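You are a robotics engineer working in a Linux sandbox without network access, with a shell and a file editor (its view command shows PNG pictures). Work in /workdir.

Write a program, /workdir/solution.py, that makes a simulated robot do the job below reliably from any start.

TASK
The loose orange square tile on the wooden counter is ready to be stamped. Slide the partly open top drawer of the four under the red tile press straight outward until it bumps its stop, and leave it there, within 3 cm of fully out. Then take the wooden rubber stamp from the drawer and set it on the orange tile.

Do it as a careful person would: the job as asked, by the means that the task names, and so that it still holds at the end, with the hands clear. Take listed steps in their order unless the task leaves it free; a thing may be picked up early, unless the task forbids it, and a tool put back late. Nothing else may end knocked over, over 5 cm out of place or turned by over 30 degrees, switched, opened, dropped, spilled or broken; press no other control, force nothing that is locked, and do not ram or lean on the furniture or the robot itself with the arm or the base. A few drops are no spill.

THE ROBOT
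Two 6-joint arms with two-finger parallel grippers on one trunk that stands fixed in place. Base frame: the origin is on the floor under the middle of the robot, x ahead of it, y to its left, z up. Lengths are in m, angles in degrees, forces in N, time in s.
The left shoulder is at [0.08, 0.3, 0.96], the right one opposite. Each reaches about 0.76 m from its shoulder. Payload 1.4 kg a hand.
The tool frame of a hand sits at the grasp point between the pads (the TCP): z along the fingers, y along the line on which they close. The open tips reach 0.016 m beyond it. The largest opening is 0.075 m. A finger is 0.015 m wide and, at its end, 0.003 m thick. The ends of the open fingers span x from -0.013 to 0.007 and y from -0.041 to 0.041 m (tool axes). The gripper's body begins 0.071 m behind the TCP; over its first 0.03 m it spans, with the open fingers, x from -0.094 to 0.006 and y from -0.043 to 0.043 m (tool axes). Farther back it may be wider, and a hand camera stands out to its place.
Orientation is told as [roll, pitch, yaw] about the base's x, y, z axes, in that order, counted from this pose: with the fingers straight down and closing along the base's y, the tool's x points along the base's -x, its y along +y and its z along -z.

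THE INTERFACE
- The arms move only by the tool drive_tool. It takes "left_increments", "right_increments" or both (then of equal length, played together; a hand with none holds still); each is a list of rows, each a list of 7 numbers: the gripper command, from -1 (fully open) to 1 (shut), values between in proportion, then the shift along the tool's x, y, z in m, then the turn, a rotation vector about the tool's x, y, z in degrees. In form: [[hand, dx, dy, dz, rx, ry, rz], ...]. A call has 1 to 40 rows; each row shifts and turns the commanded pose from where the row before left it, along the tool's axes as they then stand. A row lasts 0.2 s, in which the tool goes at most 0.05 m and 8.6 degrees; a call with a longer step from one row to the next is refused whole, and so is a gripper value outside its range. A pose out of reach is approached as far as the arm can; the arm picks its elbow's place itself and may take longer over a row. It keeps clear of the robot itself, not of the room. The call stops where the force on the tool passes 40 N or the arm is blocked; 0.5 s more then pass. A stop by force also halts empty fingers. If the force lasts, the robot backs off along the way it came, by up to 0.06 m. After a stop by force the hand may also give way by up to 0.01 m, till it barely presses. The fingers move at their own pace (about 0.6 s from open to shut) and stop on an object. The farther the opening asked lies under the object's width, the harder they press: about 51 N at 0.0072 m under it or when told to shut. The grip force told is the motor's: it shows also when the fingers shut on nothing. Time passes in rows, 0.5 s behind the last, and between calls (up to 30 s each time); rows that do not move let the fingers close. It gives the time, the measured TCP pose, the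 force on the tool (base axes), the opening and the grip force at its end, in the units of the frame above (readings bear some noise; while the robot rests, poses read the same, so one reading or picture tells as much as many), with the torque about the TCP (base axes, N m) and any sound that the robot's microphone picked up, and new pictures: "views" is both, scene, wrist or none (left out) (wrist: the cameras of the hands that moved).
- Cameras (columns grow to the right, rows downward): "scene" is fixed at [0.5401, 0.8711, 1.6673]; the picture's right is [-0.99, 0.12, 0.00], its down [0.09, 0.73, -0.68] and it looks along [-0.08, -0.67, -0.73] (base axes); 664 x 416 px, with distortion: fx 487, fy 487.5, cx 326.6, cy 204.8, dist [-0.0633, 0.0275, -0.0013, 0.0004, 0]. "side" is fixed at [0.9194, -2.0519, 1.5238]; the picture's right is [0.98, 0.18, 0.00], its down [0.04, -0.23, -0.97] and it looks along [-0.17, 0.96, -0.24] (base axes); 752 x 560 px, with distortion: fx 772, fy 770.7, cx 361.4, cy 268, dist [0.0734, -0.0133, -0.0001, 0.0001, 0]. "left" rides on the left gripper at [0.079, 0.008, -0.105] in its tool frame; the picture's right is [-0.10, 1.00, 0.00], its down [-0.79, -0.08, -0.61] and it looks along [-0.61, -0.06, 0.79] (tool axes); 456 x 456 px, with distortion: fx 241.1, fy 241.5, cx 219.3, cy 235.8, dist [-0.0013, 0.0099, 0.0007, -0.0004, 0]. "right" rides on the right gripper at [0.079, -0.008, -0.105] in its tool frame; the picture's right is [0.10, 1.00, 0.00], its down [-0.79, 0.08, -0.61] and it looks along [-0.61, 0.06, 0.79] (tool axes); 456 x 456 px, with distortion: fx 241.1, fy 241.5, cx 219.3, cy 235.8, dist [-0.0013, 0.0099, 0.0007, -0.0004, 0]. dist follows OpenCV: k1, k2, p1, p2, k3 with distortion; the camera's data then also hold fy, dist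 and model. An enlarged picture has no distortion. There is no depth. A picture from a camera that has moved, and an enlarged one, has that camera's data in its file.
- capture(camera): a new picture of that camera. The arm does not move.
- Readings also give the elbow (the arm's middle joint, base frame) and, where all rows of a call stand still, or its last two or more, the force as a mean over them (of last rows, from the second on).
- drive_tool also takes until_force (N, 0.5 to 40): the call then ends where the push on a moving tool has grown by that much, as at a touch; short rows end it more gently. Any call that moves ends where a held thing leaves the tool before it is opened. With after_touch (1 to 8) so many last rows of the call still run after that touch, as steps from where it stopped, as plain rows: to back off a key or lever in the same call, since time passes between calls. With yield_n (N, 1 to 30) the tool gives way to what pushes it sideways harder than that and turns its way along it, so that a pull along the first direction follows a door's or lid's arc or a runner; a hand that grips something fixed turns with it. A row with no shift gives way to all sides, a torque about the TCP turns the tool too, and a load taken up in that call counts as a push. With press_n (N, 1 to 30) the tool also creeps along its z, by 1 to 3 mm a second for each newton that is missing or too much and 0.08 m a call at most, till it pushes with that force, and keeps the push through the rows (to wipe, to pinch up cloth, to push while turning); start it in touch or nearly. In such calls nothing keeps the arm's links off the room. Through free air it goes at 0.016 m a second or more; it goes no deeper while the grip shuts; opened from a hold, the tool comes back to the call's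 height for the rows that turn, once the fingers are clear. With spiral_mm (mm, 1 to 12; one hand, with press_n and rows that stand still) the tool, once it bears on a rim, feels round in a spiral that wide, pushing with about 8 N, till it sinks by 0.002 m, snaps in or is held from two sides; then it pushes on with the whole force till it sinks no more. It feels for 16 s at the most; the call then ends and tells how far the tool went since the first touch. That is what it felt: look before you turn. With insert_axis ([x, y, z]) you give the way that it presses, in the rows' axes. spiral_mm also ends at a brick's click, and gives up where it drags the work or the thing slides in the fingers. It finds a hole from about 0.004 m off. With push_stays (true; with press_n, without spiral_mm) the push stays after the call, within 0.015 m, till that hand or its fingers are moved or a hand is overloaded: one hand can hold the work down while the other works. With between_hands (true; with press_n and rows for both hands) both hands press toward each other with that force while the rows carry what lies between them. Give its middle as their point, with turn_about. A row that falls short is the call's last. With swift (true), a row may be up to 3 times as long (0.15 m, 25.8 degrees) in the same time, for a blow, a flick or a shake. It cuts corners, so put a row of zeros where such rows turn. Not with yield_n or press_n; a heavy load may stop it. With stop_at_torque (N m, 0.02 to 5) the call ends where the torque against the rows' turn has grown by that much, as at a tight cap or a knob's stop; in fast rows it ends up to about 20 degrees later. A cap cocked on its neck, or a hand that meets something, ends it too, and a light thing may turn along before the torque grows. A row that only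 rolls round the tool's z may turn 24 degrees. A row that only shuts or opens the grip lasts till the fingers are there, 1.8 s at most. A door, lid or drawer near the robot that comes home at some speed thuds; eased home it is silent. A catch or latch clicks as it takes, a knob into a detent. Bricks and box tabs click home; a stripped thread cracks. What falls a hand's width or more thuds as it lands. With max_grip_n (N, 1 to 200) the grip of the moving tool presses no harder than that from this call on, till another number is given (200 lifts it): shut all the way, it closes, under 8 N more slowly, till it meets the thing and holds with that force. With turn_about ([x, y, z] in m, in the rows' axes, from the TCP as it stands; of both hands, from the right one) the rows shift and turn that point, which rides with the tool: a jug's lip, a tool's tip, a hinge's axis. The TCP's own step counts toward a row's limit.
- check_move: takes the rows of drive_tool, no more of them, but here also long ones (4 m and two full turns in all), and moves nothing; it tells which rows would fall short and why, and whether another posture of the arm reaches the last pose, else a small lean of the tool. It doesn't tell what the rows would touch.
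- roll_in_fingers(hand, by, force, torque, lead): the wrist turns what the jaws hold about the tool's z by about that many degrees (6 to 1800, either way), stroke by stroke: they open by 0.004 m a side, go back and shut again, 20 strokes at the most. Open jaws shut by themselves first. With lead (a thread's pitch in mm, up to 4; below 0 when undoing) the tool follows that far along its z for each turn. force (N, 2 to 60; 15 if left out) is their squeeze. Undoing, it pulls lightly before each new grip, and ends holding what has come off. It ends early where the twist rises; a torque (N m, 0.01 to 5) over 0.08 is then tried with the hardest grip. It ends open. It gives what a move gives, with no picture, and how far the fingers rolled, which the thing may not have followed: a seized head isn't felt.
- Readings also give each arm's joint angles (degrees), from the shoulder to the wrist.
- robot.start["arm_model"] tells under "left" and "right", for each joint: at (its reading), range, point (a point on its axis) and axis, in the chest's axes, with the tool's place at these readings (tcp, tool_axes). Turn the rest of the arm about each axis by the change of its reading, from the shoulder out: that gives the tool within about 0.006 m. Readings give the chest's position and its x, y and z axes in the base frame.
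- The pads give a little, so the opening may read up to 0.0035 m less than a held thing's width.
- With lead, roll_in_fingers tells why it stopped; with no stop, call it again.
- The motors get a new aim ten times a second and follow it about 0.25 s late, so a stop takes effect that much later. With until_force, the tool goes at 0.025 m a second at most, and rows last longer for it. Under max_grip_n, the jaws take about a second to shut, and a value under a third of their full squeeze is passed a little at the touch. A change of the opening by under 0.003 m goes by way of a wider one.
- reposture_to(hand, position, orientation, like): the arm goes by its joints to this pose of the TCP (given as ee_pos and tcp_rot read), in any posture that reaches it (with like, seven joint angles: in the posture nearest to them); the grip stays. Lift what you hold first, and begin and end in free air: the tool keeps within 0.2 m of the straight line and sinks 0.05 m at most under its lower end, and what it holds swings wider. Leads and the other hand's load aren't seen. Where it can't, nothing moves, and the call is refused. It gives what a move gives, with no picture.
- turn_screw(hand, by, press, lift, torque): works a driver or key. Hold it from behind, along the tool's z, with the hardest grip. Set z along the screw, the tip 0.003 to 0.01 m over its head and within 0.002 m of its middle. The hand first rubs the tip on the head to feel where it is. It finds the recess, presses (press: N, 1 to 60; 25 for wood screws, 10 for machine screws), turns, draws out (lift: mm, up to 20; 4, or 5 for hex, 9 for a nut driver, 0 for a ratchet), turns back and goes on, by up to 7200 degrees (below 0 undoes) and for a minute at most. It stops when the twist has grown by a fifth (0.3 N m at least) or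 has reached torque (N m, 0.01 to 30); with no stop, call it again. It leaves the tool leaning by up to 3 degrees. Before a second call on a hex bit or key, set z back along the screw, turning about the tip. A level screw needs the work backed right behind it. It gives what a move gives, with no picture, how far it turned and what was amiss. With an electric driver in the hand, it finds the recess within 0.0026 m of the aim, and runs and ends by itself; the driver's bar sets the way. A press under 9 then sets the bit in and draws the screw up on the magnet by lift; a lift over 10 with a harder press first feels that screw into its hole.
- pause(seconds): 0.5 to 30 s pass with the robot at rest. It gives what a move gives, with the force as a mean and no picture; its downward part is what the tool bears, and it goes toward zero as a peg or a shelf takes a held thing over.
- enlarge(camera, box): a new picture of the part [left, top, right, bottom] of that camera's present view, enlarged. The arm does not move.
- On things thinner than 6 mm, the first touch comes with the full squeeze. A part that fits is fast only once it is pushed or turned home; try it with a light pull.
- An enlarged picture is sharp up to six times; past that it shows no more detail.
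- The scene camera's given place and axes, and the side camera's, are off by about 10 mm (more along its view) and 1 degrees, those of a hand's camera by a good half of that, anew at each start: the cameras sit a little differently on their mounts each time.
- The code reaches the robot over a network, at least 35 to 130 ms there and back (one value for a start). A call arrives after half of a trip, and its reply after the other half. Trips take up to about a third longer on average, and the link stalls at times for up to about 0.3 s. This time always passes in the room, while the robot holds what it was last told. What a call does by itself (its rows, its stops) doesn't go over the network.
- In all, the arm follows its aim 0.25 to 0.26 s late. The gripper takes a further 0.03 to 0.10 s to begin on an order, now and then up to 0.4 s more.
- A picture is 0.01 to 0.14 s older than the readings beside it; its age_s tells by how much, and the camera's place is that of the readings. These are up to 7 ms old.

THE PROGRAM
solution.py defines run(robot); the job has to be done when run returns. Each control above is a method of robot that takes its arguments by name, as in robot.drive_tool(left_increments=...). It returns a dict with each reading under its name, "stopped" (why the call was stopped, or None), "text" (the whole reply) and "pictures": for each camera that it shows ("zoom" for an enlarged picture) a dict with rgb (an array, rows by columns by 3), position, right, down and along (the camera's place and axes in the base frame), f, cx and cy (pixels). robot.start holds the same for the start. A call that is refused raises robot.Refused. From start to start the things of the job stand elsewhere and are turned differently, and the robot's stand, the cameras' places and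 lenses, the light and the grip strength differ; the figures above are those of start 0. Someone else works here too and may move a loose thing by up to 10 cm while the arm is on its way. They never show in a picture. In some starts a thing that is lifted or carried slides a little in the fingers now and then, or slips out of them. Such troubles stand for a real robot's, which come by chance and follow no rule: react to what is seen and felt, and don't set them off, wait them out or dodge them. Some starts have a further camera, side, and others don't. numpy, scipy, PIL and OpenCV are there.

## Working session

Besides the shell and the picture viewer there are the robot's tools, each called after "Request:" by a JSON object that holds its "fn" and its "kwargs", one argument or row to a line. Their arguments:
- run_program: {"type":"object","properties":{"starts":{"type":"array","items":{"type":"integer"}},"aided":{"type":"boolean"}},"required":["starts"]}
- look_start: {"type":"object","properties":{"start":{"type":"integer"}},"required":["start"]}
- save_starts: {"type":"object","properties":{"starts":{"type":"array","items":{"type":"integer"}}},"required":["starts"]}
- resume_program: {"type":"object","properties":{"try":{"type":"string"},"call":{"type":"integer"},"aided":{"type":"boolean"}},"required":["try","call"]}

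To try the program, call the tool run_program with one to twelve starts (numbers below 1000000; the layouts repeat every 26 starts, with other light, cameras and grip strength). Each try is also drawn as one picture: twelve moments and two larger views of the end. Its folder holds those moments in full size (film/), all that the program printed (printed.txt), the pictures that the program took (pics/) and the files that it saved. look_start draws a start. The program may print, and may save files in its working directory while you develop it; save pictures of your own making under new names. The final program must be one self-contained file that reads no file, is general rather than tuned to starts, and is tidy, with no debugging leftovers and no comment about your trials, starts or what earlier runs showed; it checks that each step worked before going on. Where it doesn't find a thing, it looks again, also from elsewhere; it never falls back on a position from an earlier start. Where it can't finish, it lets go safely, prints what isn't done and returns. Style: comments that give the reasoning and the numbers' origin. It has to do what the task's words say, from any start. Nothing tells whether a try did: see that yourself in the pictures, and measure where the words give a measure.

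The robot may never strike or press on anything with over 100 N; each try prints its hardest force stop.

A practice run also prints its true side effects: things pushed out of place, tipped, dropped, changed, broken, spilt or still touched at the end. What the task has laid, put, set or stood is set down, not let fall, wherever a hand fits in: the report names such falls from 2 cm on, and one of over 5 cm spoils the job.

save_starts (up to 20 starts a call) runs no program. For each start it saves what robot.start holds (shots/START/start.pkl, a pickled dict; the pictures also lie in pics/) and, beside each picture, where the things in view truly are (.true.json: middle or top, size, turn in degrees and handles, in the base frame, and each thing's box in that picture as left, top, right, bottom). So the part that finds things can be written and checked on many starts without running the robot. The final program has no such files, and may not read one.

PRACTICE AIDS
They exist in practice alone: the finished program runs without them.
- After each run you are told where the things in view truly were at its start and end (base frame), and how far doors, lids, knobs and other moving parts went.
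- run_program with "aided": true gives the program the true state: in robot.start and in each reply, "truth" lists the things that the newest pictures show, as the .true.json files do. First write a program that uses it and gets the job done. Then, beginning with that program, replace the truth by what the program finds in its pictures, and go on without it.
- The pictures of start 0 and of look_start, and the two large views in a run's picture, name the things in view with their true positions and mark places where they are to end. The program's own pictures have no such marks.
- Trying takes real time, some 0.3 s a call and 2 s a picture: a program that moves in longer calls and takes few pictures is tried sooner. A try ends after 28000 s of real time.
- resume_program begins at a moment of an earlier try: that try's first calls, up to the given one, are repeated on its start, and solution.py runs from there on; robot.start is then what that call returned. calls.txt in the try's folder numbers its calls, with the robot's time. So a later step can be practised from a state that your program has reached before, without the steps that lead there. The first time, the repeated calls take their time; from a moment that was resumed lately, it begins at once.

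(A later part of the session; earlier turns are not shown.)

View /workdir/dev/m0.png

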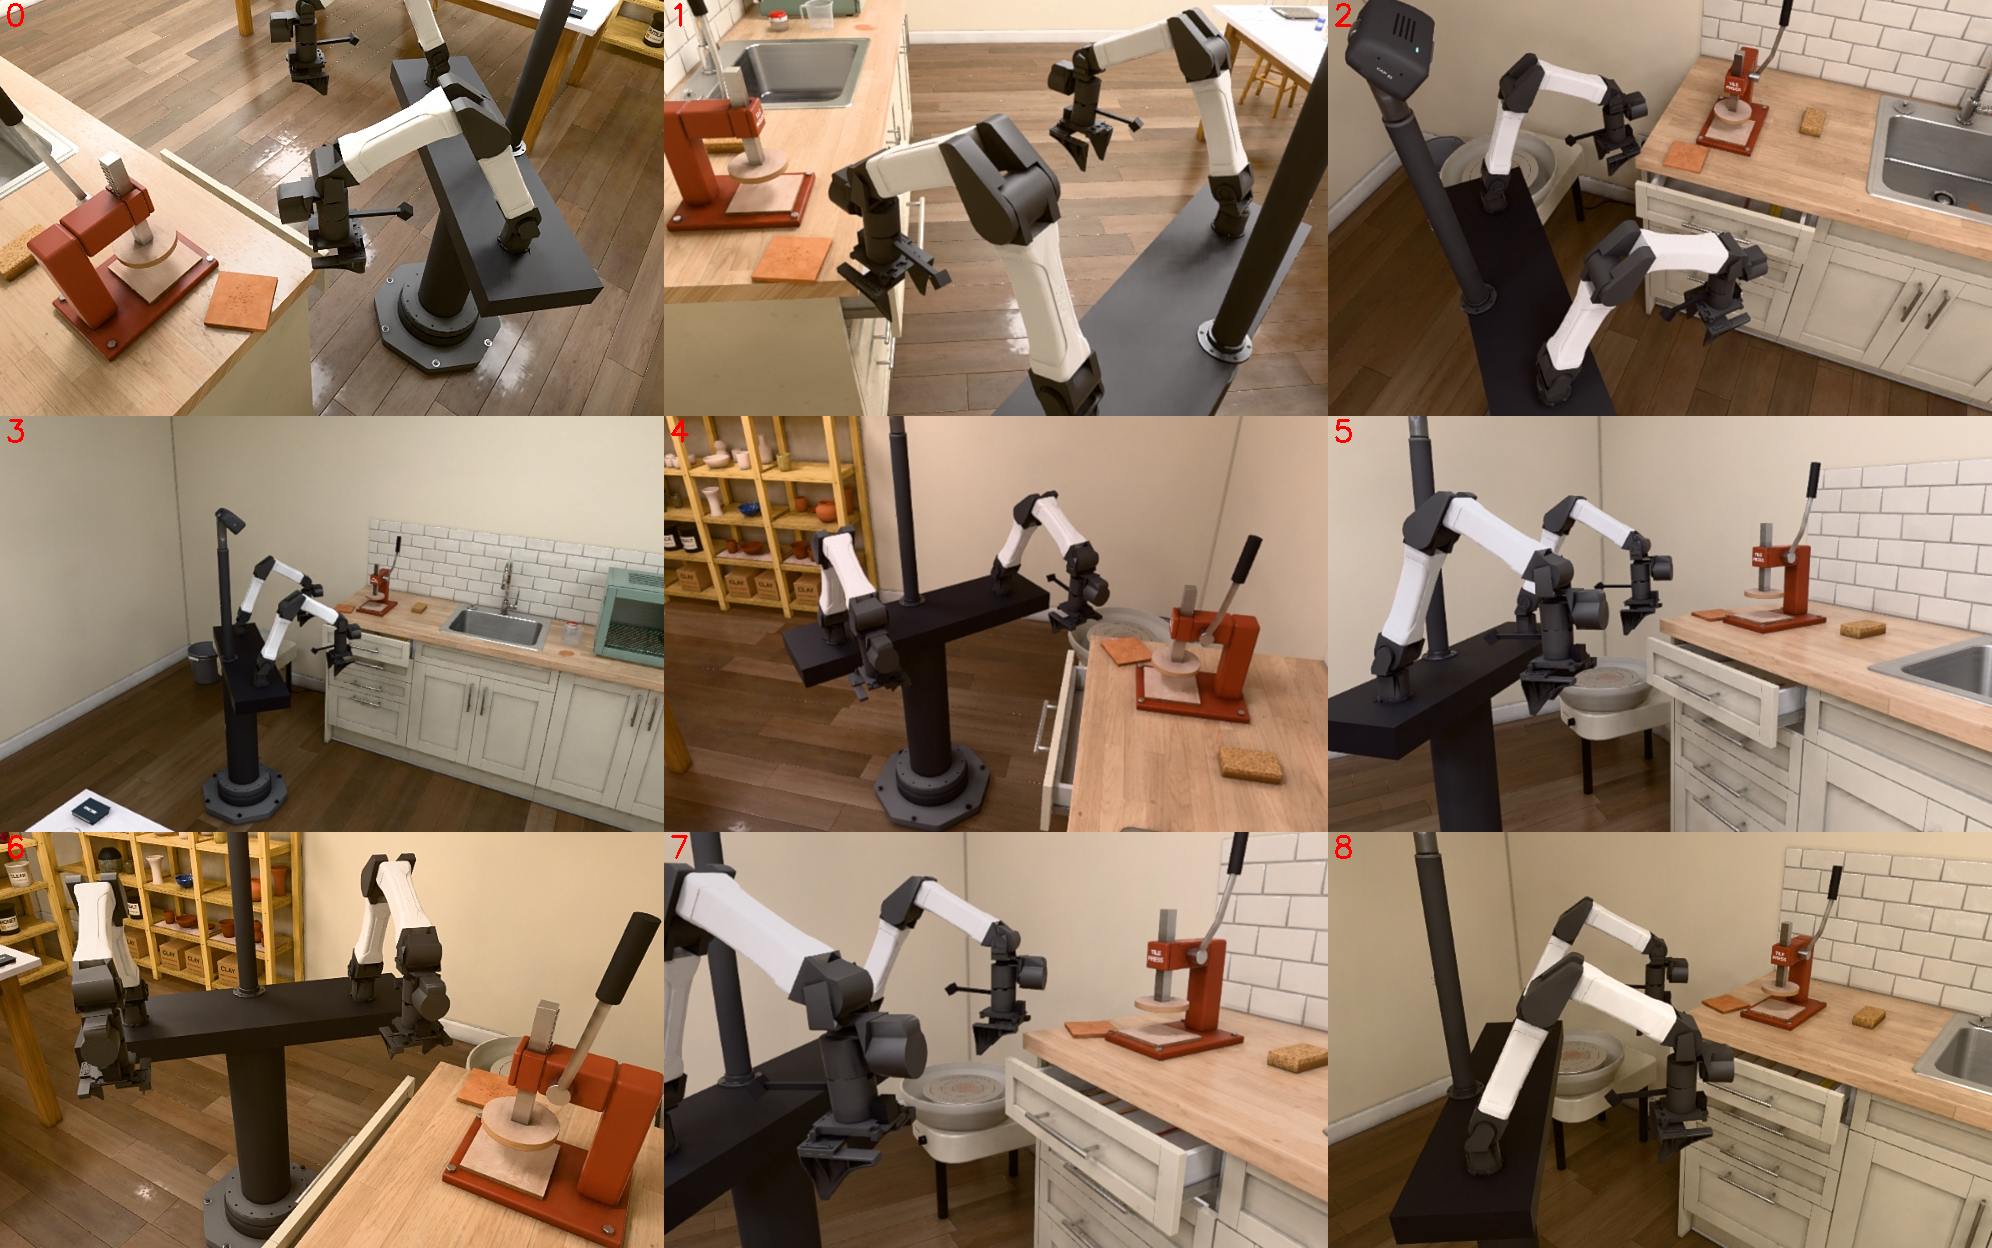

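View /workdir/dev/m1.png

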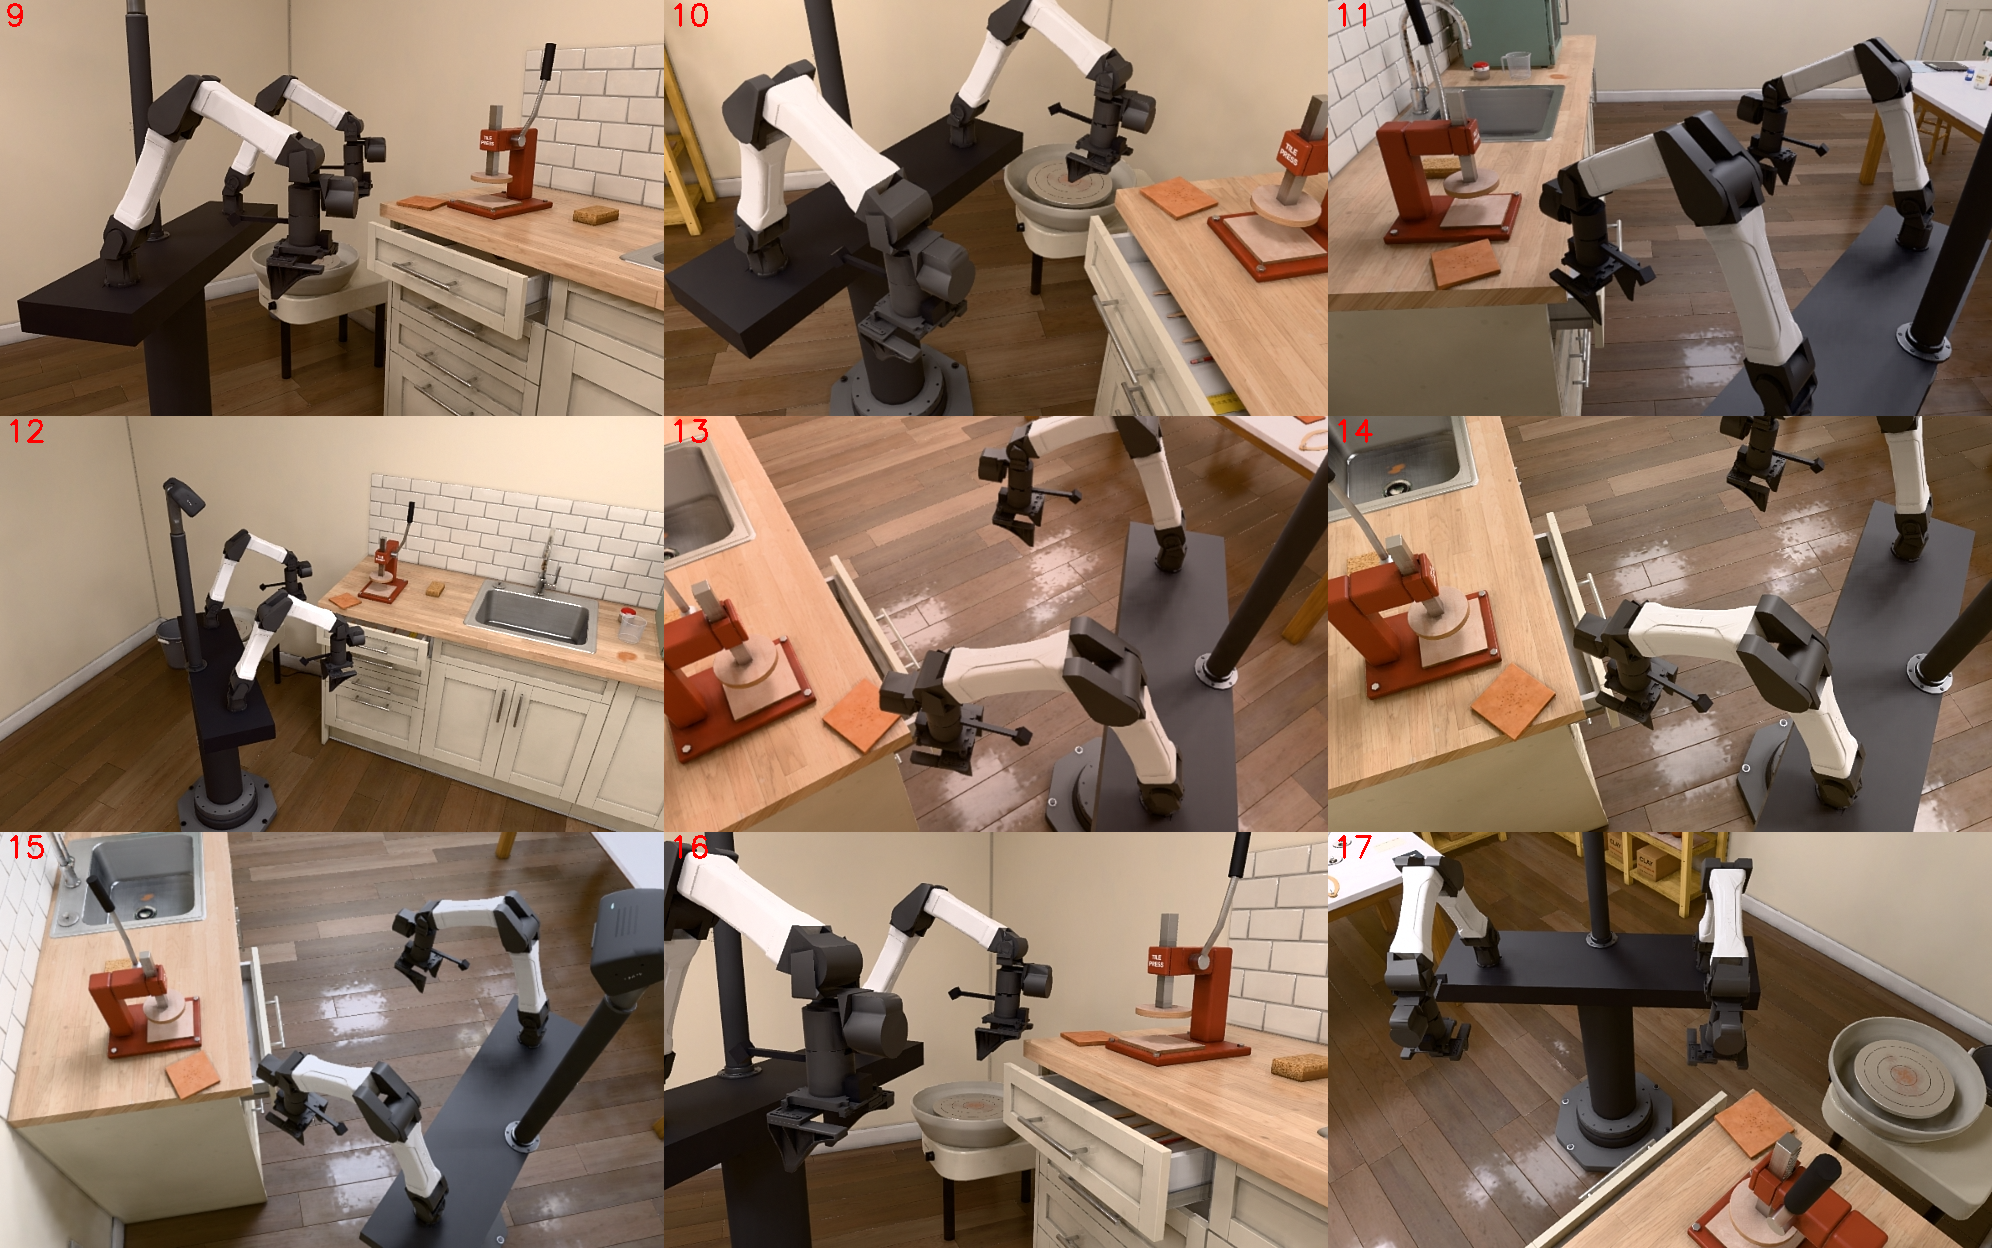

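View /workdir/dev/m2.png

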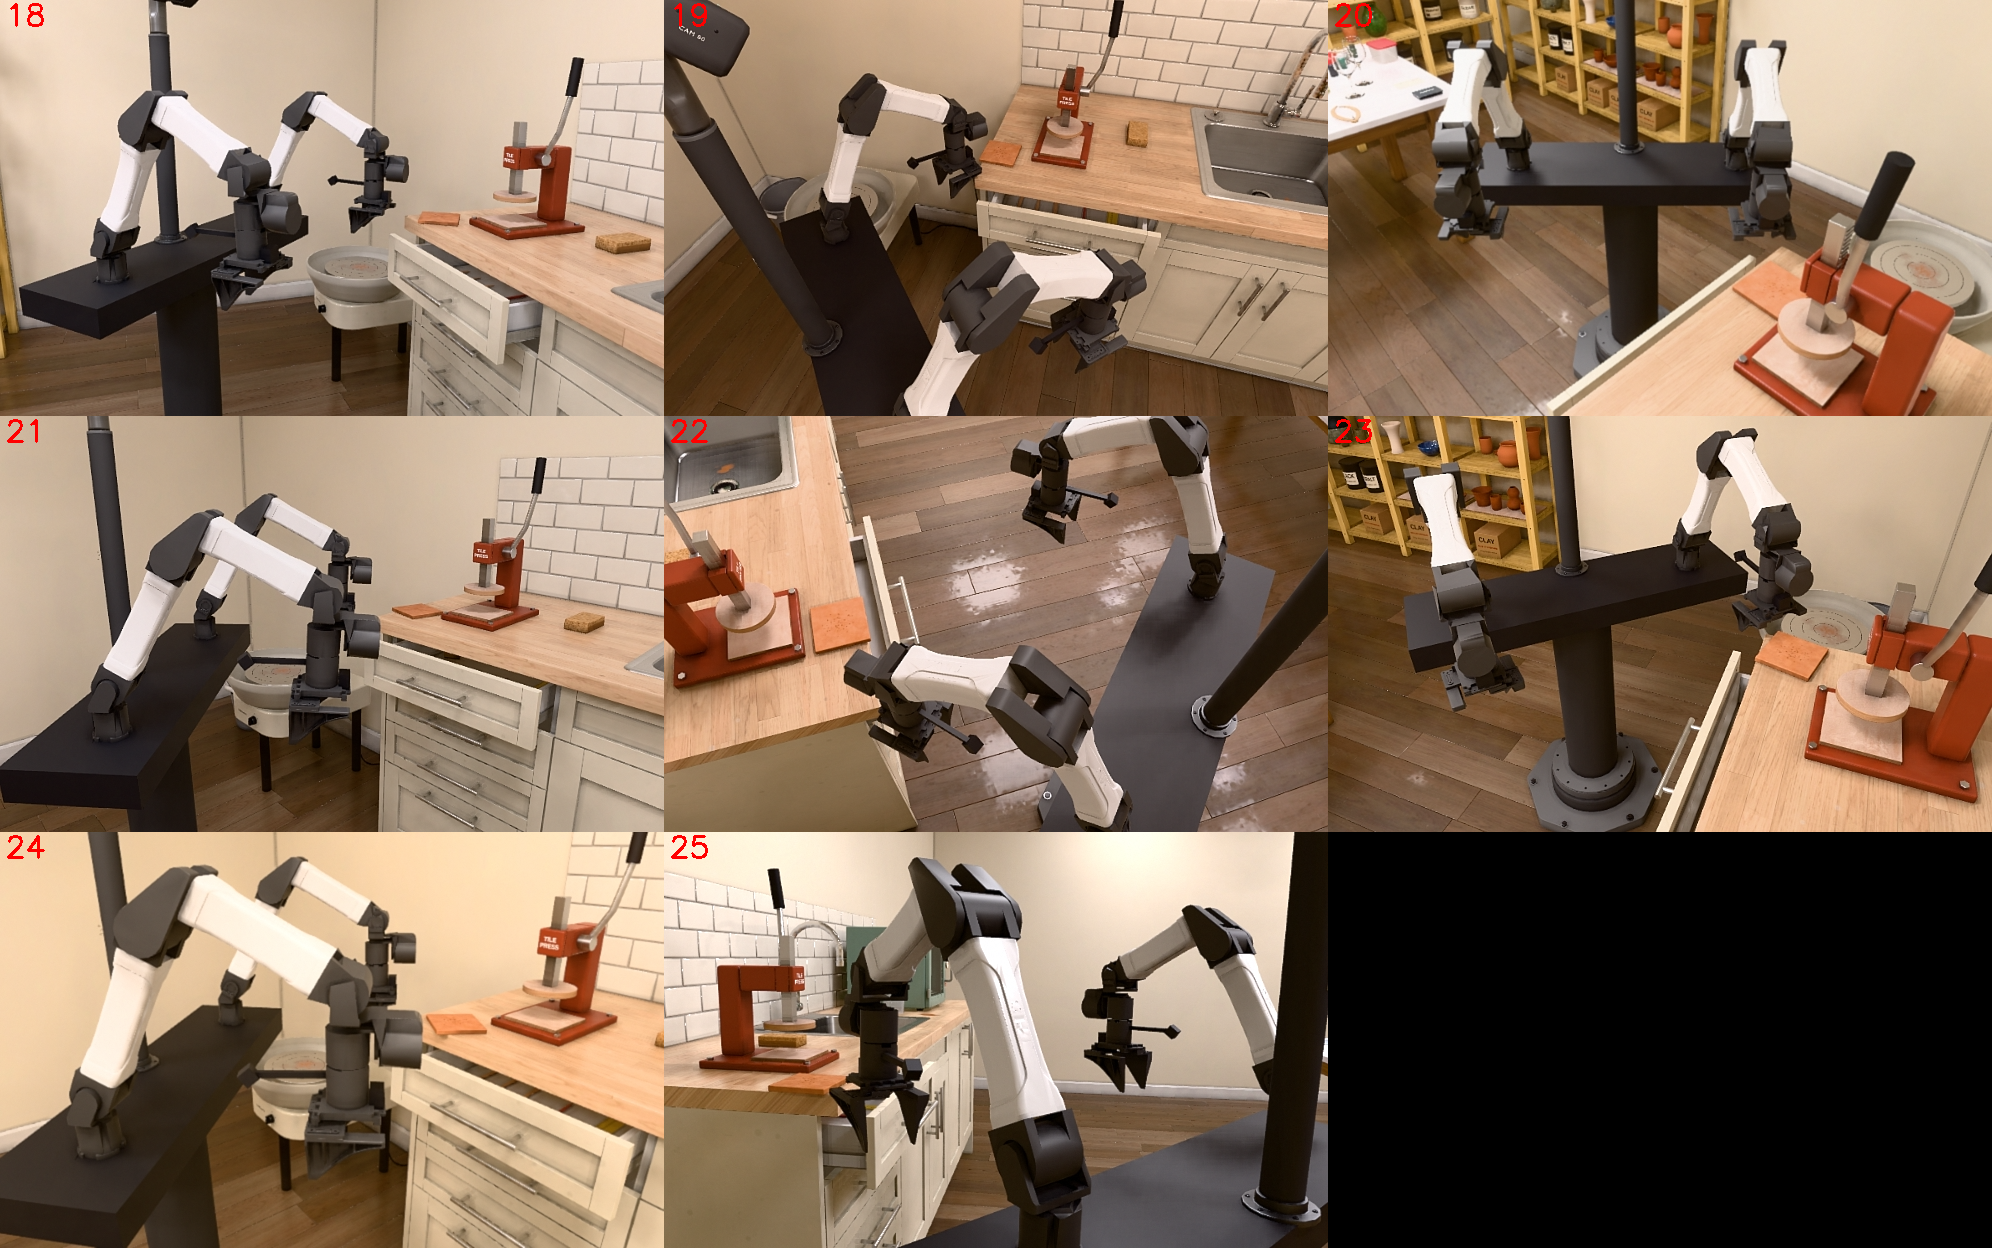

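```bash
cd /workdir; cat > dev/tab.py <<'E'
import json,pickle,numpy as np,sys,glob
for s in range(26):
    T={}
    for f in glob.glob(f'shots/{s}/pics/*.true.json'):
        for x in json.load(open(f))['things']: T[x['name']]=x
    d=pickle.load(open(f'shots/{s}/start.pkl','rb'))
    dr=T['top counter drawer']; ax=np.array(dr['axis']); h=np.array(dr['handles'][0])
    a=ax[:2]/np.linalg.norm(ax[:2]); l=np.array([a[1],-a[0]])
    h0=h[:2]-a*dr['now']
    def rel(n):
        if n not in T: return None
        c=np.array(T[n]['centre']); return np.round([(c[:2]-h[:2])@a,(c[:2]-h[:2])@l,c[2]],3)
    def rel0(n):
        if n not in T: return None
        c=np.array(T[n]['centre']); return np.round([(c[:2]-h0)@a,(c[:2]-h0)@l,c[2]],3)
    ang=np.degrees(np.arctan2(-a[1],-a[0]))
    st=T.get('rubber stamp',{'size':None,'yaw':np.nan})
    print(s,'h',h,'ang %.0f'%ang,dr['now'],dr['shut_open'][1],'out',np.round(h0+a*dr['shut_open'][1],3),'st',rel('rubber stamp'),st['size'],'%.0f'%(st['yaw']-ang),'tile',T['terracotta tile']['centre'][:2],rel0('terracotta tile'),T['terracotta tile']['size'][0],'%.0f'%(T['terracotta tile']['yaw']-ang),'ram',rel0('press ram'))
    for n in T:
        if n not in ('rubber stamp','top counter drawer','press ram','terracotta tile') and s%5==0: print('      ',n,rel(n),T[n].get('size'),T[n].get('yaw'))
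E
python3 dev/tab.py
```

```text
0 h [0.61  0.069 0.796] ang 45 0.1 0.475 out [ 0.345 -0.196] st [-0.453 -0.038  0.795] [0.05, 0.028, 0.071] -11 tile [0.627, 0.407] [-0.151  0.227  0.915] 0.11 -59 ram [-0.2    0.052  1.048]
       round-end wooden modelling tool [-0.348  0.16   0.762] [0.16, 0.013, 0.006] 45.0
       pointed wooden modelling tool [-0.348  0.099  0.762] [0.16, 0.011, 0.006] 47.0
       pencil [-0.211 -0.051  0.763] [0.172, 0.008, 0.008] 48.0
1 h [0.61  0.069 0.796] ang 45 0.1 0.475 out [ 0.345 -0.196] st None None nan tile [0.598, 0.381] [-0.112  0.229  0.915] 0.11 -97 ram [-0.2    0.052  1.048]
2 h [ 0.61  -0.002  0.796] ang 45 0.1 0.475 out [ 0.345 -0.267] st [-0.484  0.023  0.795] [0.05, 0.028, 0.071] -76 tile [0.616, 0.206] [-0.051  0.143  0.915] 0.11 93 ram [-0.2    0.052  1.048]
3 h [0.681 0.069 0.796] ang 45 0.1 0.475 out [ 0.416 -0.196] st [-0.293  0.021  0.795] [0.05, 0.028, 0.071] 44 tile [0.687, 0.376] [-0.121  0.213  0.915] 0.11 101 ram None
4 h [0.646 0.033 0.796] ang 45 0.1 0.475 out [ 0.381 -0.232] st None None nan tile [0.638, 0.324] [-0.1    0.211  0.915] 0.11 27 ram None
5 h [0.61  0.069 0.796] ang 45 0.1 0.475 out [ 0.345 -0.196] st [-0.39   0.015  0.795] [0.05, 0.028, 0.071] -15 tile [0.64, 0.404] [-0.158  0.216  0.915] 0.11 85 ram [-0.2    0.052  1.048]
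       round-end wooden modelling tool [-0.211  0.139  0.762] [0.16, 0.013, 0.006] 45.0
       pointed wooden modelling tool [-0.211  0.078  0.762] [0.16, 0.011, 0.006] 47.0
       slant-end wooden modelling tool [-0.211  0.018  0.762] [0.16, 0.015, 0.006] 49.0
       small ring mould [-0.291  0.129  0.632] [0.05, 0.05, 0.032] 45.0
       pencil [-0.211 -0.051  0.763] [0.172, 0.008, 0.008] 48.0
6 h [0.61  0.069 0.796] ang 45 0.1 0.475 out [ 0.345 -0.196] st [-0.398 -0.037  0.795] [0.05, 0.028, 0.071] -32 tile [0.607, 0.388] [-0.123  0.228  0.915] 0.11 -88 ram [-0.2    0.052  1.048]
7 h [0.61  0.069 0.796] ang 45 0.1 0.475 out [ 0.345 -0.196] st [-0.375  0.139  0.795] [0.05, 0.028, 0.071] -150 tile [0.633, 0.391] [-0.144  0.211  0.915] 0.11 66 ram [-0.2    0.052  1.048]
8 h [0.646 0.033 0.796] ang 45 0.1 0.475 out [ 0.381 -0.232] st [-0.463 -0.005  0.795] [0.05, 0.028, 0.071] 100 tile [0.682, 0.385] [-0.174  0.223  0.915] 0.11 -198 ram None
9 h [0.646 0.033 0.796] ang 45 0.1 0.475 out [ 0.381 -0.232] st [-0.365  0.058  0.795] [0.05, 0.028, 0.071] -122 tile [0.638, 0.307] [-0.088  0.199  0.915] 0.11 -73 ram None
10 h [ 0.646 -0.037  0.796] ang 45 0.1 0.475 out [ 0.381 -0.302] st None None nan tile [0.633, 0.267] [-0.106  0.224  0.915] 0.11 -74 ram None
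       round-end wooden modelling tool [-0.21   0.117  0.762] [0.16, 0.013, 0.006] 45.0
       pointed wooden modelling tool [-0.21   0.057  0.762] [0.16, 0.011, 0.006] 47.0
11 h [0.61  0.069 0.796] ang 45 0.1 0.475 out [ 0.345 -0.196] st None None nan tile [0.665, 0.424] [-0.19   0.212  0.915] 0.11 113 ram [-0.2    0.052  1.048]
12 h [ 0.681 -0.002  0.796] ang 45 0.1 0.475 out [ 0.416 -0.267] st None None nan tile [0.669, 0.225] [-0.052  0.169  0.915] 0.11 61 ram None
13 h [0.646 0.033 0.796] ang 45 0.1 0.475 out [ 0.381 -0.232] st None None nan tile [0.605, 0.293] [-0.055  0.213  0.915] 0.11 112 ram None
14 h [0.646 0.104 0.796] ang 45 0.1 0.475 out [ 0.381 -0.161] st None None nan tile [0.637, 0.416] [-0.114  0.227  0.915] 0.11 126 ram None
15 h [0.716 0.033 0.796] ang 45 0.1 0.475 out [ 0.451 -0.232] st None None nan tile [0.732, 0.367] [-0.147  0.225  0.915] 0.11 21 ram None
       round-end wooden modelling tool [-0.18   0.16   0.762] [0.16, 0.013, 0.006] 45.0
       pointed wooden modelling tool [-0.18   0.1    0.762] [0.16, 0.011, 0.006] 47.0
16 h [0.61  0.069 0.796] ang 45 0.1 0.475 out [ 0.345 -0.196] st [-0.362 -0.004  0.795] [0.05, 0.028, 0.071] 116 tile [0.625, 0.395] [-0.141  0.22   0.915] 0.11 81 ram [-0.2    0.052  1.048]
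17 h [0.646 0.104 0.796] ang 45 0.1 0.475 out [ 0.381 -0.161] st None None nan tile [0.605, 0.368] [-0.058  0.216  0.915] 0.11 -9 ram None
18 h [0.646 0.104 0.796] ang 45 0.1 0.475 out [ 0.381 -0.161] st None None nan tile [0.62, 0.366] [-0.067  0.204  0.915] 0.11 -215 ram None
19 h [ 0.61  -0.002  0.796] ang 45 0.1 0.475 out [ 0.345 -0.267] st None None nan tile [0.606, 0.33] [-0.132  0.238  0.915] 0.11 89 ram [-0.2    0.052  1.048]
20 h [0.61  0.069 0.796] ang 45 0.1 0.475 out [ 0.345 -0.196] st None None nan tile [0.614, 0.298] [-0.065  0.159  0.915] 0.11 -3 ram [-0.2    0.052  1.048]
       pointed wooden modelling tool [-0.211  0.151  0.762] [0.16, 0.011, 0.006] 47.0
       slant-end wooden modelling tool [-0.211  0.091  0.762] [0.16, 0.015, 0.006] 49.0
       pencil [-0.211 -0.051  0.763] [0.172, 0.008, 0.008] 48.0
21 h [0.681 0.069 0.796] ang 45 0.1 0.475 out [ 0.416 -0.196] st [-0.334  0.168  0.795] [0.05, 0.028, 0.071] 117 tile [0.681, 0.394] [-0.13   0.23   0.915] 0.11 -105 ram None
22 h [0.646 0.033 0.796] ang 45 0.1 0.475 out [ 0.381 -0.232] st None None nan tile [0.69, 0.194] [-0.045  0.083  0.915] 0.11 -90 ram None
23 h [ 0.61  -0.002  0.796] ang 45 0.1 0.475 out [ 0.345 -0.267] st None None nan tile [0.566, 0.271] [-0.062  0.224  0.915] 0.11 -104 ram [-0.2    0.052  1.048]
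24 h [ 0.646 -0.037  0.796] ang 45 0.1 0.475 out [ 0.381 -0.302] st [-0.419  0.081  0.795] [0.05, 0.028, 0.071] -108 tile [0.625, 0.198] [-0.051  0.181  0.915] 0.11 55 ram None
25 h [0.716 0.033 0.796] ang 45 0.1 0.475 out [ 0.451 -0.232] st [-0.404 -0.019  0.795] [0.05, 0.028, 0.071] -8 tile [0.675, 0.318] [-0.073  0.231  0.915] 0.11 -93 ram None
```

```bash
cd /workdir; cat > dev/kin.py <<'E'
import numpy as np, pickle
from scipy.spatial.transform import Rotation as Rot
R0=np.diag([-1.,1,-1])
def rotv(v): return Rot.from_rotvec(v).as_matrix()
def R_of(rpy): return Rot.from_euler('xyz',rpy,degrees=True).as_matrix()@R0
def rpy_of(R): return Rot.from_matrix(R@R0.T).as_euler('xyz',degrees=True)
class Kin:
    def __init__(s,start,hand):
        m=start['arm_model'][hand]; idx=[0,1,3,4,5,6]
        C=np.array(start['chest axes']).T; c=np.array(start['chest position'])
        s.at=np.radians(np.array(m['at'])[idx]); s.rng=np.radians(np.array(m['range'])[idx])
        s.pt=np.array(m['point'])[idx]@C.T+c; s.ax=np.array(m['axis'])[idx]@C.T; s.ax/=np.linalg.norm(s.ax,axis=1)[:,None]
        s.tcp=C@np.array(m['tcp'])+c; s.R=Rot.from_matrix(C@np.array(m['tool_axes']).T).as_matrix()
    def fk(s,q):
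        R=np.eye(3);t=np.zeros(3);P=[];A=[]
        for i in range(6):
            P.append(R@s.pt[i]+t);A.append(R@s.ax[i])
            r=rotv(s.ax[i]*(q[i]-s.at[i])); t=R@(s.pt[i]-r@s.pt[i])+t; R=R@r
        return R@s.tcp+t,R@s.R,np.array(P),np.array(A)
    def ik(s,p,R,q0=None):
        q=(s.at if q0 is None else q0).copy()
        for it in range(80):
            pp,RR,P,A=s.fk(q)
            e=np.r_[p-pp,0.3*Rot.from_matrix(R@RR.T).as_rotvec()]
            if np.linalg.norm(e)<1e-4: break
            J=np.vstack([np.cross(A,pp-P).T,0.3*A.T])
            dq=np.linalg.solve(J.T@J+1e-4*np.eye(6),J.T@e); dq*=min(1,0.3/abs(dq).max())
            q=np.clip(q+dq,s.rng[:,0],s.rng[:,1])
        return q,np.linalg.norm(e)
E
cat > dev/t1.py <<'E'
import sys; sys.path.insert(0,'dev')
from kin import *
np.set_printoptions(precision=3,suppress=True,linewidth=200)
st=pickle.load(open('shots/0/start.pkl','rb'))
K=Kin(st,'right')
inn=np.array([1,1,0])/2**.5; left=np.array([-1,1,0])/2**.5; up=np.array([0,0,1.])
for h in ([0.61,0.069,0.796],[0.716,0.033,0.796],[0.646,0.104,0.796],[0.646,-0.037,0.796]):
  for sg in (1,-1):
    for pit in (20,35,50,65,80):
        z=inn*np.cos(np.radians(pit))-up*np.sin(np.radians(pit)); x=sg*left; R=np.c_[x,np.cross(z,x),z]
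        out=[];q=None
        for d in (0,0.19,0.39):
            q,e=K.ik(np.array(h)-inn*d,R,q); out.append(f'{np.degrees(q).round().astype(int)} {e:.3f}')
        print(h,sg,pit,*out)
E
python3 dev/t1.py
```

```text
[0.61, 0.069, 0.796] 1 20 [ 26  70  76 -35  72  83] 0.000 [ 15  51 130 -68  62  79] 0.000 [-14  48 163 -86  36  60] 0.000
[0.61, 0.069, 0.796] 1 35 [26 67 66 -7 75 79] 0.000 [ 17  40 126 -38  67  73] 0.000 [ -9  25 161 -46  48  51] 0.000
[0.61, 0.069, 0.796] 1 50 [27 75 39 27 79 76] 0.000 [ 19  37 115  -9  74  70] 0.000 [ -3  14 154 -17  61  49] 0.000
[0.61, 0.069, 0.796] 1 65 [29 89  5 61 83 75] 0.037 [ 21 118   2  88  80  66] 0.363 [  7 118   2  88  77  51] 0.342
[0.61, 0.069, 0.796] 1 80 [30 89  2 75 87 76] 0.086 [ 23 118   2  88  86  68] 0.321 [ 11 118   2  88  86  54] 0.306
[0.61, 0.069, 0.796] -1 20 [ 35  66  85 -41  81 -93] 0.000 [ 30  50 138 -78  75 -95] 0.000 [   5   77  175  -88   52 -106] 0.318
[0.61, 0.069, 0.796] -1 35 [ 36  63  76 -14  82 -95] 0.000 [ 30  38 134 -46  78 -98] 0.000 [  11   33  175  -80   63 -111] 0.018
[0.61, 0.069, 0.796] -1 50 [ 36  67  55  18  84 -97] 0.000 [  32   33  124  -16   81 -100] 0.000 [  16    7  169  -32   72 -113] 0.000
[0.61, 0.069, 0.796] -1 65 [ 37  79  25  51  86 -98] 0.019 [  33   36  108   12   85 -101] 0.000 [  21    4  156   -3   80 -112] 0.000
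[0.61, 0.069, 0.796] -1 80 [ 37  89   2  76  89 -98] 0.071 [  34  118    2   88   88 -100] 0.329 [  28  118    2   88   88 -106] 0.335
[0.716, 0.033, 0.796] 1 20 [ 18 101  10   2  65  80] 0.012 [  6 118   2  88  51  69] 0.522 [-14 118   2  88  36  43] 0.393
[0.716, 0.033, 0.796] 1 35 [19 98  2 26 70 75] 0.030 [  8 118   2  88  59  63] 0.467 [-11 118   2  88  48  40] 0.361
[0.716, 0.033, 0.796] 1 50 [20 83 25 32 75 72] 0.064 [11 53 83  9 69 63] 0.000 [ -8  30 126  -3  59  44] 0.000
[0.716, 0.033, 0.796] 1 65 [22 80 25 47 81 70] 0.107 [13 60 61 37 77 61] 0.000 [ -4  31 116  17  71  44] 0.000
[0.716, 0.033, 0.796] 1 80 [23 79 25 60 87 70] 0.155 [15 87  3 80 85 61] 0.009 [  1 118   2  88  83  45] 0.291
[0.716, 0.033, 0.796] -1 20 [ 26  82  50 -21  72 -97] 0.000 [  17   54  117  -59   64 -100] 0.000 [  -5   47  155  -83   44 -112] 0.000
[0.716, 0.033, 0.796] -1 35 [  27   87   26   14   75 -101] 0.000 [  19   46  112  -30   69 -106] 0.000 [  -2   29  153  -46   53 -118] 0.018
[0.716, 0.033, 0.796] -1 50 [  28   82   27   30   79 -103] 0.035 [  20   45   99   -2   74 -109] 0.000 [   3   21  144  -17   64 -118] 0.036
[0.716, 0.033, 0.796] -1 65 [  29   88    8   56   83 -105] 0.082 [  22  118    2   88   81 -111] 0.404 [  10  118    2   88   79 -118] 0.367
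[0.716, 0.033, 0.796] -1 80 [  30   79   25   61   87 -106] 0.131 [  24   63   52   56   86 -111] 0.000 [  12   26  119   27   85 -118] 0.026
[0.646, 0.104, 0.796] 1 20 [ 27  81  52 -22  73  84] 0.000 [ 19  54 119 -60  66  81] 0.000 [ -3  48 157 -87  45  69] 0.000
[0.646, 0.104, 0.796] 1 35 [28 84 31 11 76 80] 0.000 [ 20  46 113 -31  70  75] 0.000 [  0  29 155 -49  55  60] 0.000
[0.646, 0.104, 0.796] 1 50 [29 91  7 41 80 78] 0.034 [ 21 118   2  88  74  69] 0.430 [  8 118   2  88  69  54] 0.380
[0.646, 0.104, 0.796] 1 65 [30 91  2 59 84 77] 0.078 [ 23 118   2  88  81  69] 0.382 [ 11 118   2  88  78  56] 0.339
[0.646, 0.104, 0.796] 1 80 [31 81 19 64 88 77] 0.129 [25 62 54 55 87 71] 0.000 [ 13  25 121  26  85  59] 0.000
[0.646, 0.104, 0.796] -1 20 [ 36  76  64 -29  82 -93] 0.000 [ 32  52 126 -68  77 -95] 0.000 [  16   58  175  -88   63 -101] 0.217
[0.646, 0.104, 0.796] -1 35 [ 36  75  50   0  83 -95] 0.000 [ 32  43 122 -39  80 -97] 0.000 [  19   30  168  -70   69 -106] 0.000
[0.646, 0.104, 0.796] -1 50 [ 37  94   2  44  85 -96] 0.015 [ 33 118   2  88  83 -99] 0.454 [  26  118    2   88   81 -106] 0.433
[0.646, 0.104, 0.796] -1 65 [ 37  89   5  58  87 -97] 0.063 [  34  118    2   88   86 -100] 0.396 [  28  118    2   88   85 -105] 0.375
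[0.646, 0.104, 0.796] -1 80 [ 38  76  30  55  89 -99] 0.106 [  35   55   67   48   88 -100] 0.000 [  28   18  130   22   87 -107] 0.000
[0.646, -0.037, 0.796] 1 20 [ 13  69  77 -33  61  78] 0.000 [ -2  51 124 -57  47  70] 0.000 [-34  39 142 -29  23  30] 0.000
[0.646, -0.037, 0.796] 1 35 [15 67 67 -5 66 71] 0.000 [  0  42 119 -26  55  60] 0.000 [-30  30 139  -9  38  25] 0.000
[0.646, -0.037, 0.796] 1 50 [16 73 42 28 72 67] 0.000 [  3  40 109   0  65  55] 0.000 [-24  24 135   4  53  26] 0.000
[0.646, -0.037, 0.796] 1 65 [18 77 29 49 79 66] 0.029 [ 6 43 94 23 75 54] 0.000 [-18  22 129  17  68  30] 0.000
[0.646, -0.037, 0.796] 1 80 [20 76 28 62 86 66] 0.075 [ 9 51 75 46 84 55] 0.000 [-11  25 120  29  82  34] 0.000
[0.646, -0.037, 0.796] -1 20 [ 22  63  92 -44  69 -98] 0.000 [   9   49  139  -73   57 -104] 0.000 [ -28   41  164  -64   26 -118] 0.108
[0.646, -0.037, 0.796] -1 35 [  23   59   84  -16   72 -103] 0.000 [  11   37  135  -41   63 -111] 0.000 [ -22   21  163  -33   41 -118] 0.137
[0.646, -0.037, 0.796] -1 50 [  25   61   67   14   77 -106] 0.000 [  14   32  125  -12   71 -115] 0.000 [ -15   11  157  -11   56 -118] 0.131
[0.646, -0.037, 0.796] -1 65 [  26   79   24   53   82 -107] 0.000 [  17   34  110   13   78 -116] 0.000 [  -7    9  149    7   71 -118] 0.113
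[0.646, -0.037, 0.796] -1 80 [  27   88    4   77   87 -108] 0.050 [  19  118    2   88   86 -115] 0.327 [   6  118    2   88   88 -118] 0.336
```

```bash
cd /workdir; cat > dev/base.py <<'E'
import numpy as np, pickle, cv2
from scipy.spatial.transform import Rotation as Rot
np.set_printoptions(precision=4,suppress=True,linewidth=200)
R0=np.diag([-1.,1,-1]); UP=np.array([0,0,1.])
def rotv(v): return Rot.from_rotvec(v).as_matrix()
def R_of(rpy): return Rot.from_euler('xyz',rpy,degrees=True).as_matrix()@R0
def rpy_of(R): return Rot.from_matrix(R@R0.T).as_euler('xyz',degrees=True)
LOG=[]
class Arm:
    def __init__(s,robot,hand):
        s.robot=robot; s.hand=hand; s.read(robot.start); s.p=s.mp.copy(); s.R=s.mR.copy(); s.g=-1.
    def read(s,r):
        s.r=r; s.mp=np.array(r[s.hand+'_ee_pos']); s.mR=R_of(r[s.hand+'_tcp_rot'])
    def rows(s,p,R,step=0.04,ang=7,g=None):
        g=s.g if g is None else g
        rv=Rot.from_matrix(s.R.T@R).as_rotvec()
        n=max(1,int(np.ceil(max(np.linalg.norm(p-s.p)/step,np.degrees(np.linalg.norm(rv))/ang))))
        out=[]
        for i in range(n):
            Ri=s.R@rotv(rv*i/n); out.append([float(g),*map(float,Ri.T@(p-s.p)/n),*map(float,np.degrees(rv)/n)])
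        return out
    def go(s,p,R=None,step=0.04,ang=7,g=None,views='none',still=0,tag='',**kw):
        R=s.R if R is None else R; p=np.array(p,float)
        rows=s.rows(p,R,step,ang,g); s.g=rows[0][0]; rows+=[[s.g,0,0,0,0,0,0]]*still
        while rows:
            r=s.robot.drive_tool(**{s.hand+'_increments':rows[:40]},views=views if len(rows)<=40 else 'none',**kw); rows=rows[40:]
            if r['stopped']: break
        s.read(r); s.p,s.R=p,R
        if r['stopped']: s.p,s.R=s.mp.copy(),s.mR.copy()
        print(tag,s.hand,'t',r['time_s'],'want',p,'got',s.mp,'err',s.mp-p,'rot err',np.degrees(Rot.from_matrix(s.mR@R.T).as_rotvec()).round(1),'F',r[s.hand+'_force'],'w',r[s.hand+'_width'],'q',r[s.hand+'_joint angles'],r['stopped'])
        LOG.append((tag,r))
        return r
def save(): pickle.dump(LOG,open('log.pkl','wb'))
def truth(r,name):
    t=r['truth']; t=t['things'] if isinstance(t,dict) else t
    for x in t:
        if x['name']==name: return x
E
cat > dev/e1.py <<'E'
def run(robot):
    LOG.append(('start',robot.start))
    L=Arm(robot,'left'); Rr=Arm(robot,'right')
    d=truth(robot.start,'top counter drawer'); h=np.array(d['handles'][0]); inn=-np.array(d['axis']); inn/=np.linalg.norm(inn); left=np.cross(UP,inn)
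    try:
        r=L.go([0.36,0.32,1.05],R_of([0,-15,0]),views='wrist',tag='L1'); print(r['text'])
        L.go([0.42,0.30,1.15],R_of([0,-25,0]),views='wrist',tag='L2')
        L.go([0.42,0.25,1.12],R_of([0,-15,-25]),views='wrist',tag='L3')
        L.go([0.36,0.36,1.10],R_of([0,-15,0]),tag='L4')
        def Rh(pit):
            z=inn*np.cos(np.radians(pit))-UP*np.sin(np.radians(pit)); return np.c_[left,np.cross(z,left),z]
        Rr.go([0.42,-0.2,0.95],R_of([0,-50,35]),views='wrist',tag='R1')
        R=Rh(30); z=R[:,2]
        g=h-left*0.02
        Rr.go(g-z*0.2,R,views='wrist',tag='R2')
        Rr.go(g-z*0.12,R,views='wrist',tag='R3')
        r=Rr.go(g-z*0.06,R,views='both',tag='R4',g=-0.4)
        r=Rr.go(Rr.p+(g-z*0.06-Rr.mp),R,views='wrist',tag='R5',g=-0.4)
        r=Rr.go(Rr.p+z*0.06,R,step=0.015,views='both',tag='R6',until_force=12); print(r['text'])
        r=Rr.go(Rr.p,g=1,still=4,views='wrist',tag='R7'); print(r['text'])
        for k in range(4):
            r=Rr.go(Rr.p-inn*0.085,step=0.015,tag='pull',views='wrist',yield_n=8); print(r['text'])
        r=Rr.go(Rr.p-inn*0.08,step=0.005,tag='pull',views='both',until_force=15); print(r['text'])
        r=Rr.go(Rr.p,g=-0.4,still=3,tag='open')
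        r=Rr.go(Rr.p-z*0.04,tag='back',views='both',step=0.02)
        h2=h-inn*0.375
        L.go([0.42,0.20,1.10],R_of([0,-10,-25]),views='wrist',tag='L5')
        L.go([0.42,0.10,1.05],R_of([0,-10,-25]),views='wrist',tag='L6')
        L.go([0.50,0.05,1.02],R_of([0,0,-45]),views='wrist',tag='L7')
        r=L.go([0.48,0.03,1.0],R_of([0,-20,20]),views='both',tag='L8')
        print(r['truth'])
        LOG.append(('side',robot.capture(camera='side')))
    finally: save()
E
cat dev/base.py dev/e1.py > solution.py
```

```text
(no output)
```

Request:
{"fn": "run_program", "kwargs": {
  "starts": [2],
  "aided": true
}}

```text
start 2: the program ran to its end; ended at 38 s after 23 calls; force stops 0; side effects: none; picture: runs/003_start2/film.png
truly, at the start (base frame, m): top counter drawer middle [0.784, 0.171, 0.779], slid to 0.1 (shut 0.0, open 0.475); rubber stamp middle [0.936, 0.357, 0.795], turned -31.0 degrees; terracotta tile middle [0.616, 0.206, 0.915], turned 138.0 degrees; press ram middle [0.785, 0.247, 1.048], slid to -0.0 (shut 0.0, open 0.05)
truly, at the end (base frame, m): top counter drawer middle [0.519, -0.094, 0.779], slid to 0.4747 (shut 0.0, open 0.475); rubber stamp middle [0.671, 0.092, 0.795], turned -31.0 degrees; terracotta tile middle [0.616, 0.206, 0.915], turned 138.0 degrees; pencil middle [0.53, -0.153, 0.763], turned 48.0 degrees; round-end wooden modelling tool middle [0.475, 0.089, 0.762], turned 45.0 degrees; pointed wooden modelling tool middle [0.518, 0.047, 0.762], turned 47.0 degrees; slant-end wooden modelling tool middle [0.56, 0.004, 0.762], turned 49.0 degrees; ruler middle [0.636, -0.174, 0.761], turned 45.0 degrees; press ram middle [0.785, 0.247, 1.048], slid to -0.0 (shut 0.0, open 0.05)
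truly, parts that move: top counter drawer slides from 0 (shut) to 475 (open) mm: 100 at the start, 100 to 474.7 on the way, 474.7 at the end; press ram slides from 0 (shut) to 50 (open) mm: -0 at the start, -0 to -0 on the way, -0 at the end; second counter drawer slides from 0 (shut) to 475 (open) mm: 0 at the start, 0 to 0 on the way, 0 at the end
0.0001] rot err [-0.1  0.1 -0.1] F [1.7, 1.0, -1.6] w 0.0526 q [-28.0, 31.4, 0.0, 146.7, -27.4, 33.5, 32.1] None
back right t 31.6 want [ 0.3406 -0.3147  0.8167] got [ 0.3394 -0.3161  0.8123] err [-0.0012 -0.0014 -0.0044] rot err [-0.8  0.9 -0.6] F [2.5, -0.6, -4.7] w 0.0526 q [-35.5, 25.1, 0.0, 145.9, -9.2, 31.6, 19.4] None
L5 left t 33.2 want [0.42 0.2  1.1 ] got [0.4009 0.2702 1.0871] err [-0.0191  0.0702 -0.0129] rot err [-1.9 -6.3 24.8] F [-3.7, 1.0, -2.7] w 0.0749 q [4.8, 15.8, 0.0, 60.6, 87.1, 90.9, 4.5] None
L6 left t 34.4 want [0.42 0.1  1.05] got [0.4444 0.18   1.0422] err [ 0.0244  0.08   -0.0078] rot err [-1.7 -5.7 24.6] F [-7.4, 3.7, -5.0] w 0.0749 q [17.3, 28.4, 0.0, 53.6, 82.7, 94.2, 16.4] None
L7 left t 35.2 want [0.5  0.05 1.02] got [0.4628 0.177  1.0414] err [-0.0372  0.127   0.0214] rot err [ -6.2 -14.1  41.8] F [-6.9, 2.0, -4.7] w 0.0749 q [17.1, 36.1, 0.0, 41.4, 87.9, 93.8, 13.6] None
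L8 left t 37.8 want [0.48 0.03 1.  ] got [0.4704 0.1483 1.0157] err [-0.0096  0.1183  0.0157] rot err [ -5.6 -13.6  41.3] F [3.4, -1.7, 0.7] w 0.0749 q [24.5, 24.6, 0.0, 67.5, 72.8, 115.5, 84.8] None
[{'name': 'top counter drawer', 'centre': [0.519, -0.094, 0.779], 'handles': [[0.345, -0.267, 0.796]], 'moves': 'slides', 'axis': [-0.71, -0.71, 0.0], 'now': 0.4747, 'shut_open': [0.0, 0.475]}, {'name': 'rubber stamp', 'centre': [0.671, 0.092, 0.795], 'size': [0.05, 0.028, 0.071], 'yaw': -31.0, 'tilt': 0, 'foot_top_z': [0.759, 0.83]}, {'name': 'terracotta tile', 'centre': [0.616, 0.206, 0.915], 'size': [0.11, 0.11, 0.011], 'yaw': 138.0, 'tilt': 0, 'foot_top_z': [0.91, 0.921]}, {'name': 'pencil', 'centre': [0.53, -0.153, 0.763], 'size': [0.172, 0.008, 0.008], 'yaw': 48.0, 'tilt': 0, 'foot_top_z': [0.759, 0.767]}, {'name': 'round-end wooden modelling tool', 'centre': [0.475, 0.089, 0.762], 'size': [0.16, 0.013, 0.006], 'yaw': 45.0, 'tilt': 0, 'foot_top_z': [0.759, 0.766]}, {'name': 'pointed wooden modelling tool', 'centre': [0.518, 0.047, 0.762], 'size': [0.16, 0.011, 0.006], 'yaw': 47.0, 'tilt': 0, 'foot_top_z': [0.759, 0.766]}, {'name': 'slant-end wooden modelling tool', 'centre': [0.56, 0.004, 0.762], 'size': [0.16, 0.015, 0.006], 'yaw': 49.0, 'tilt': 1, 'foot_top_z': [0.758, 0.766]}, {'name': 'ruler', 'centre': [0.636, -0.174, 0.761], 'size': [0.312, 0.034, 0.003], 'yaw': 45.0, 'tilt': 0, 'foot_top_z': [0.759, 0.762]}, {'name': 'press ram', 'centre': [0.785, 0.247, 1.048], 'moves': 'slides', 'axis': [0.0, 0.0, -1.0], 'now': -0.0, 'shut_open': [0.0, 0.05]}]
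```

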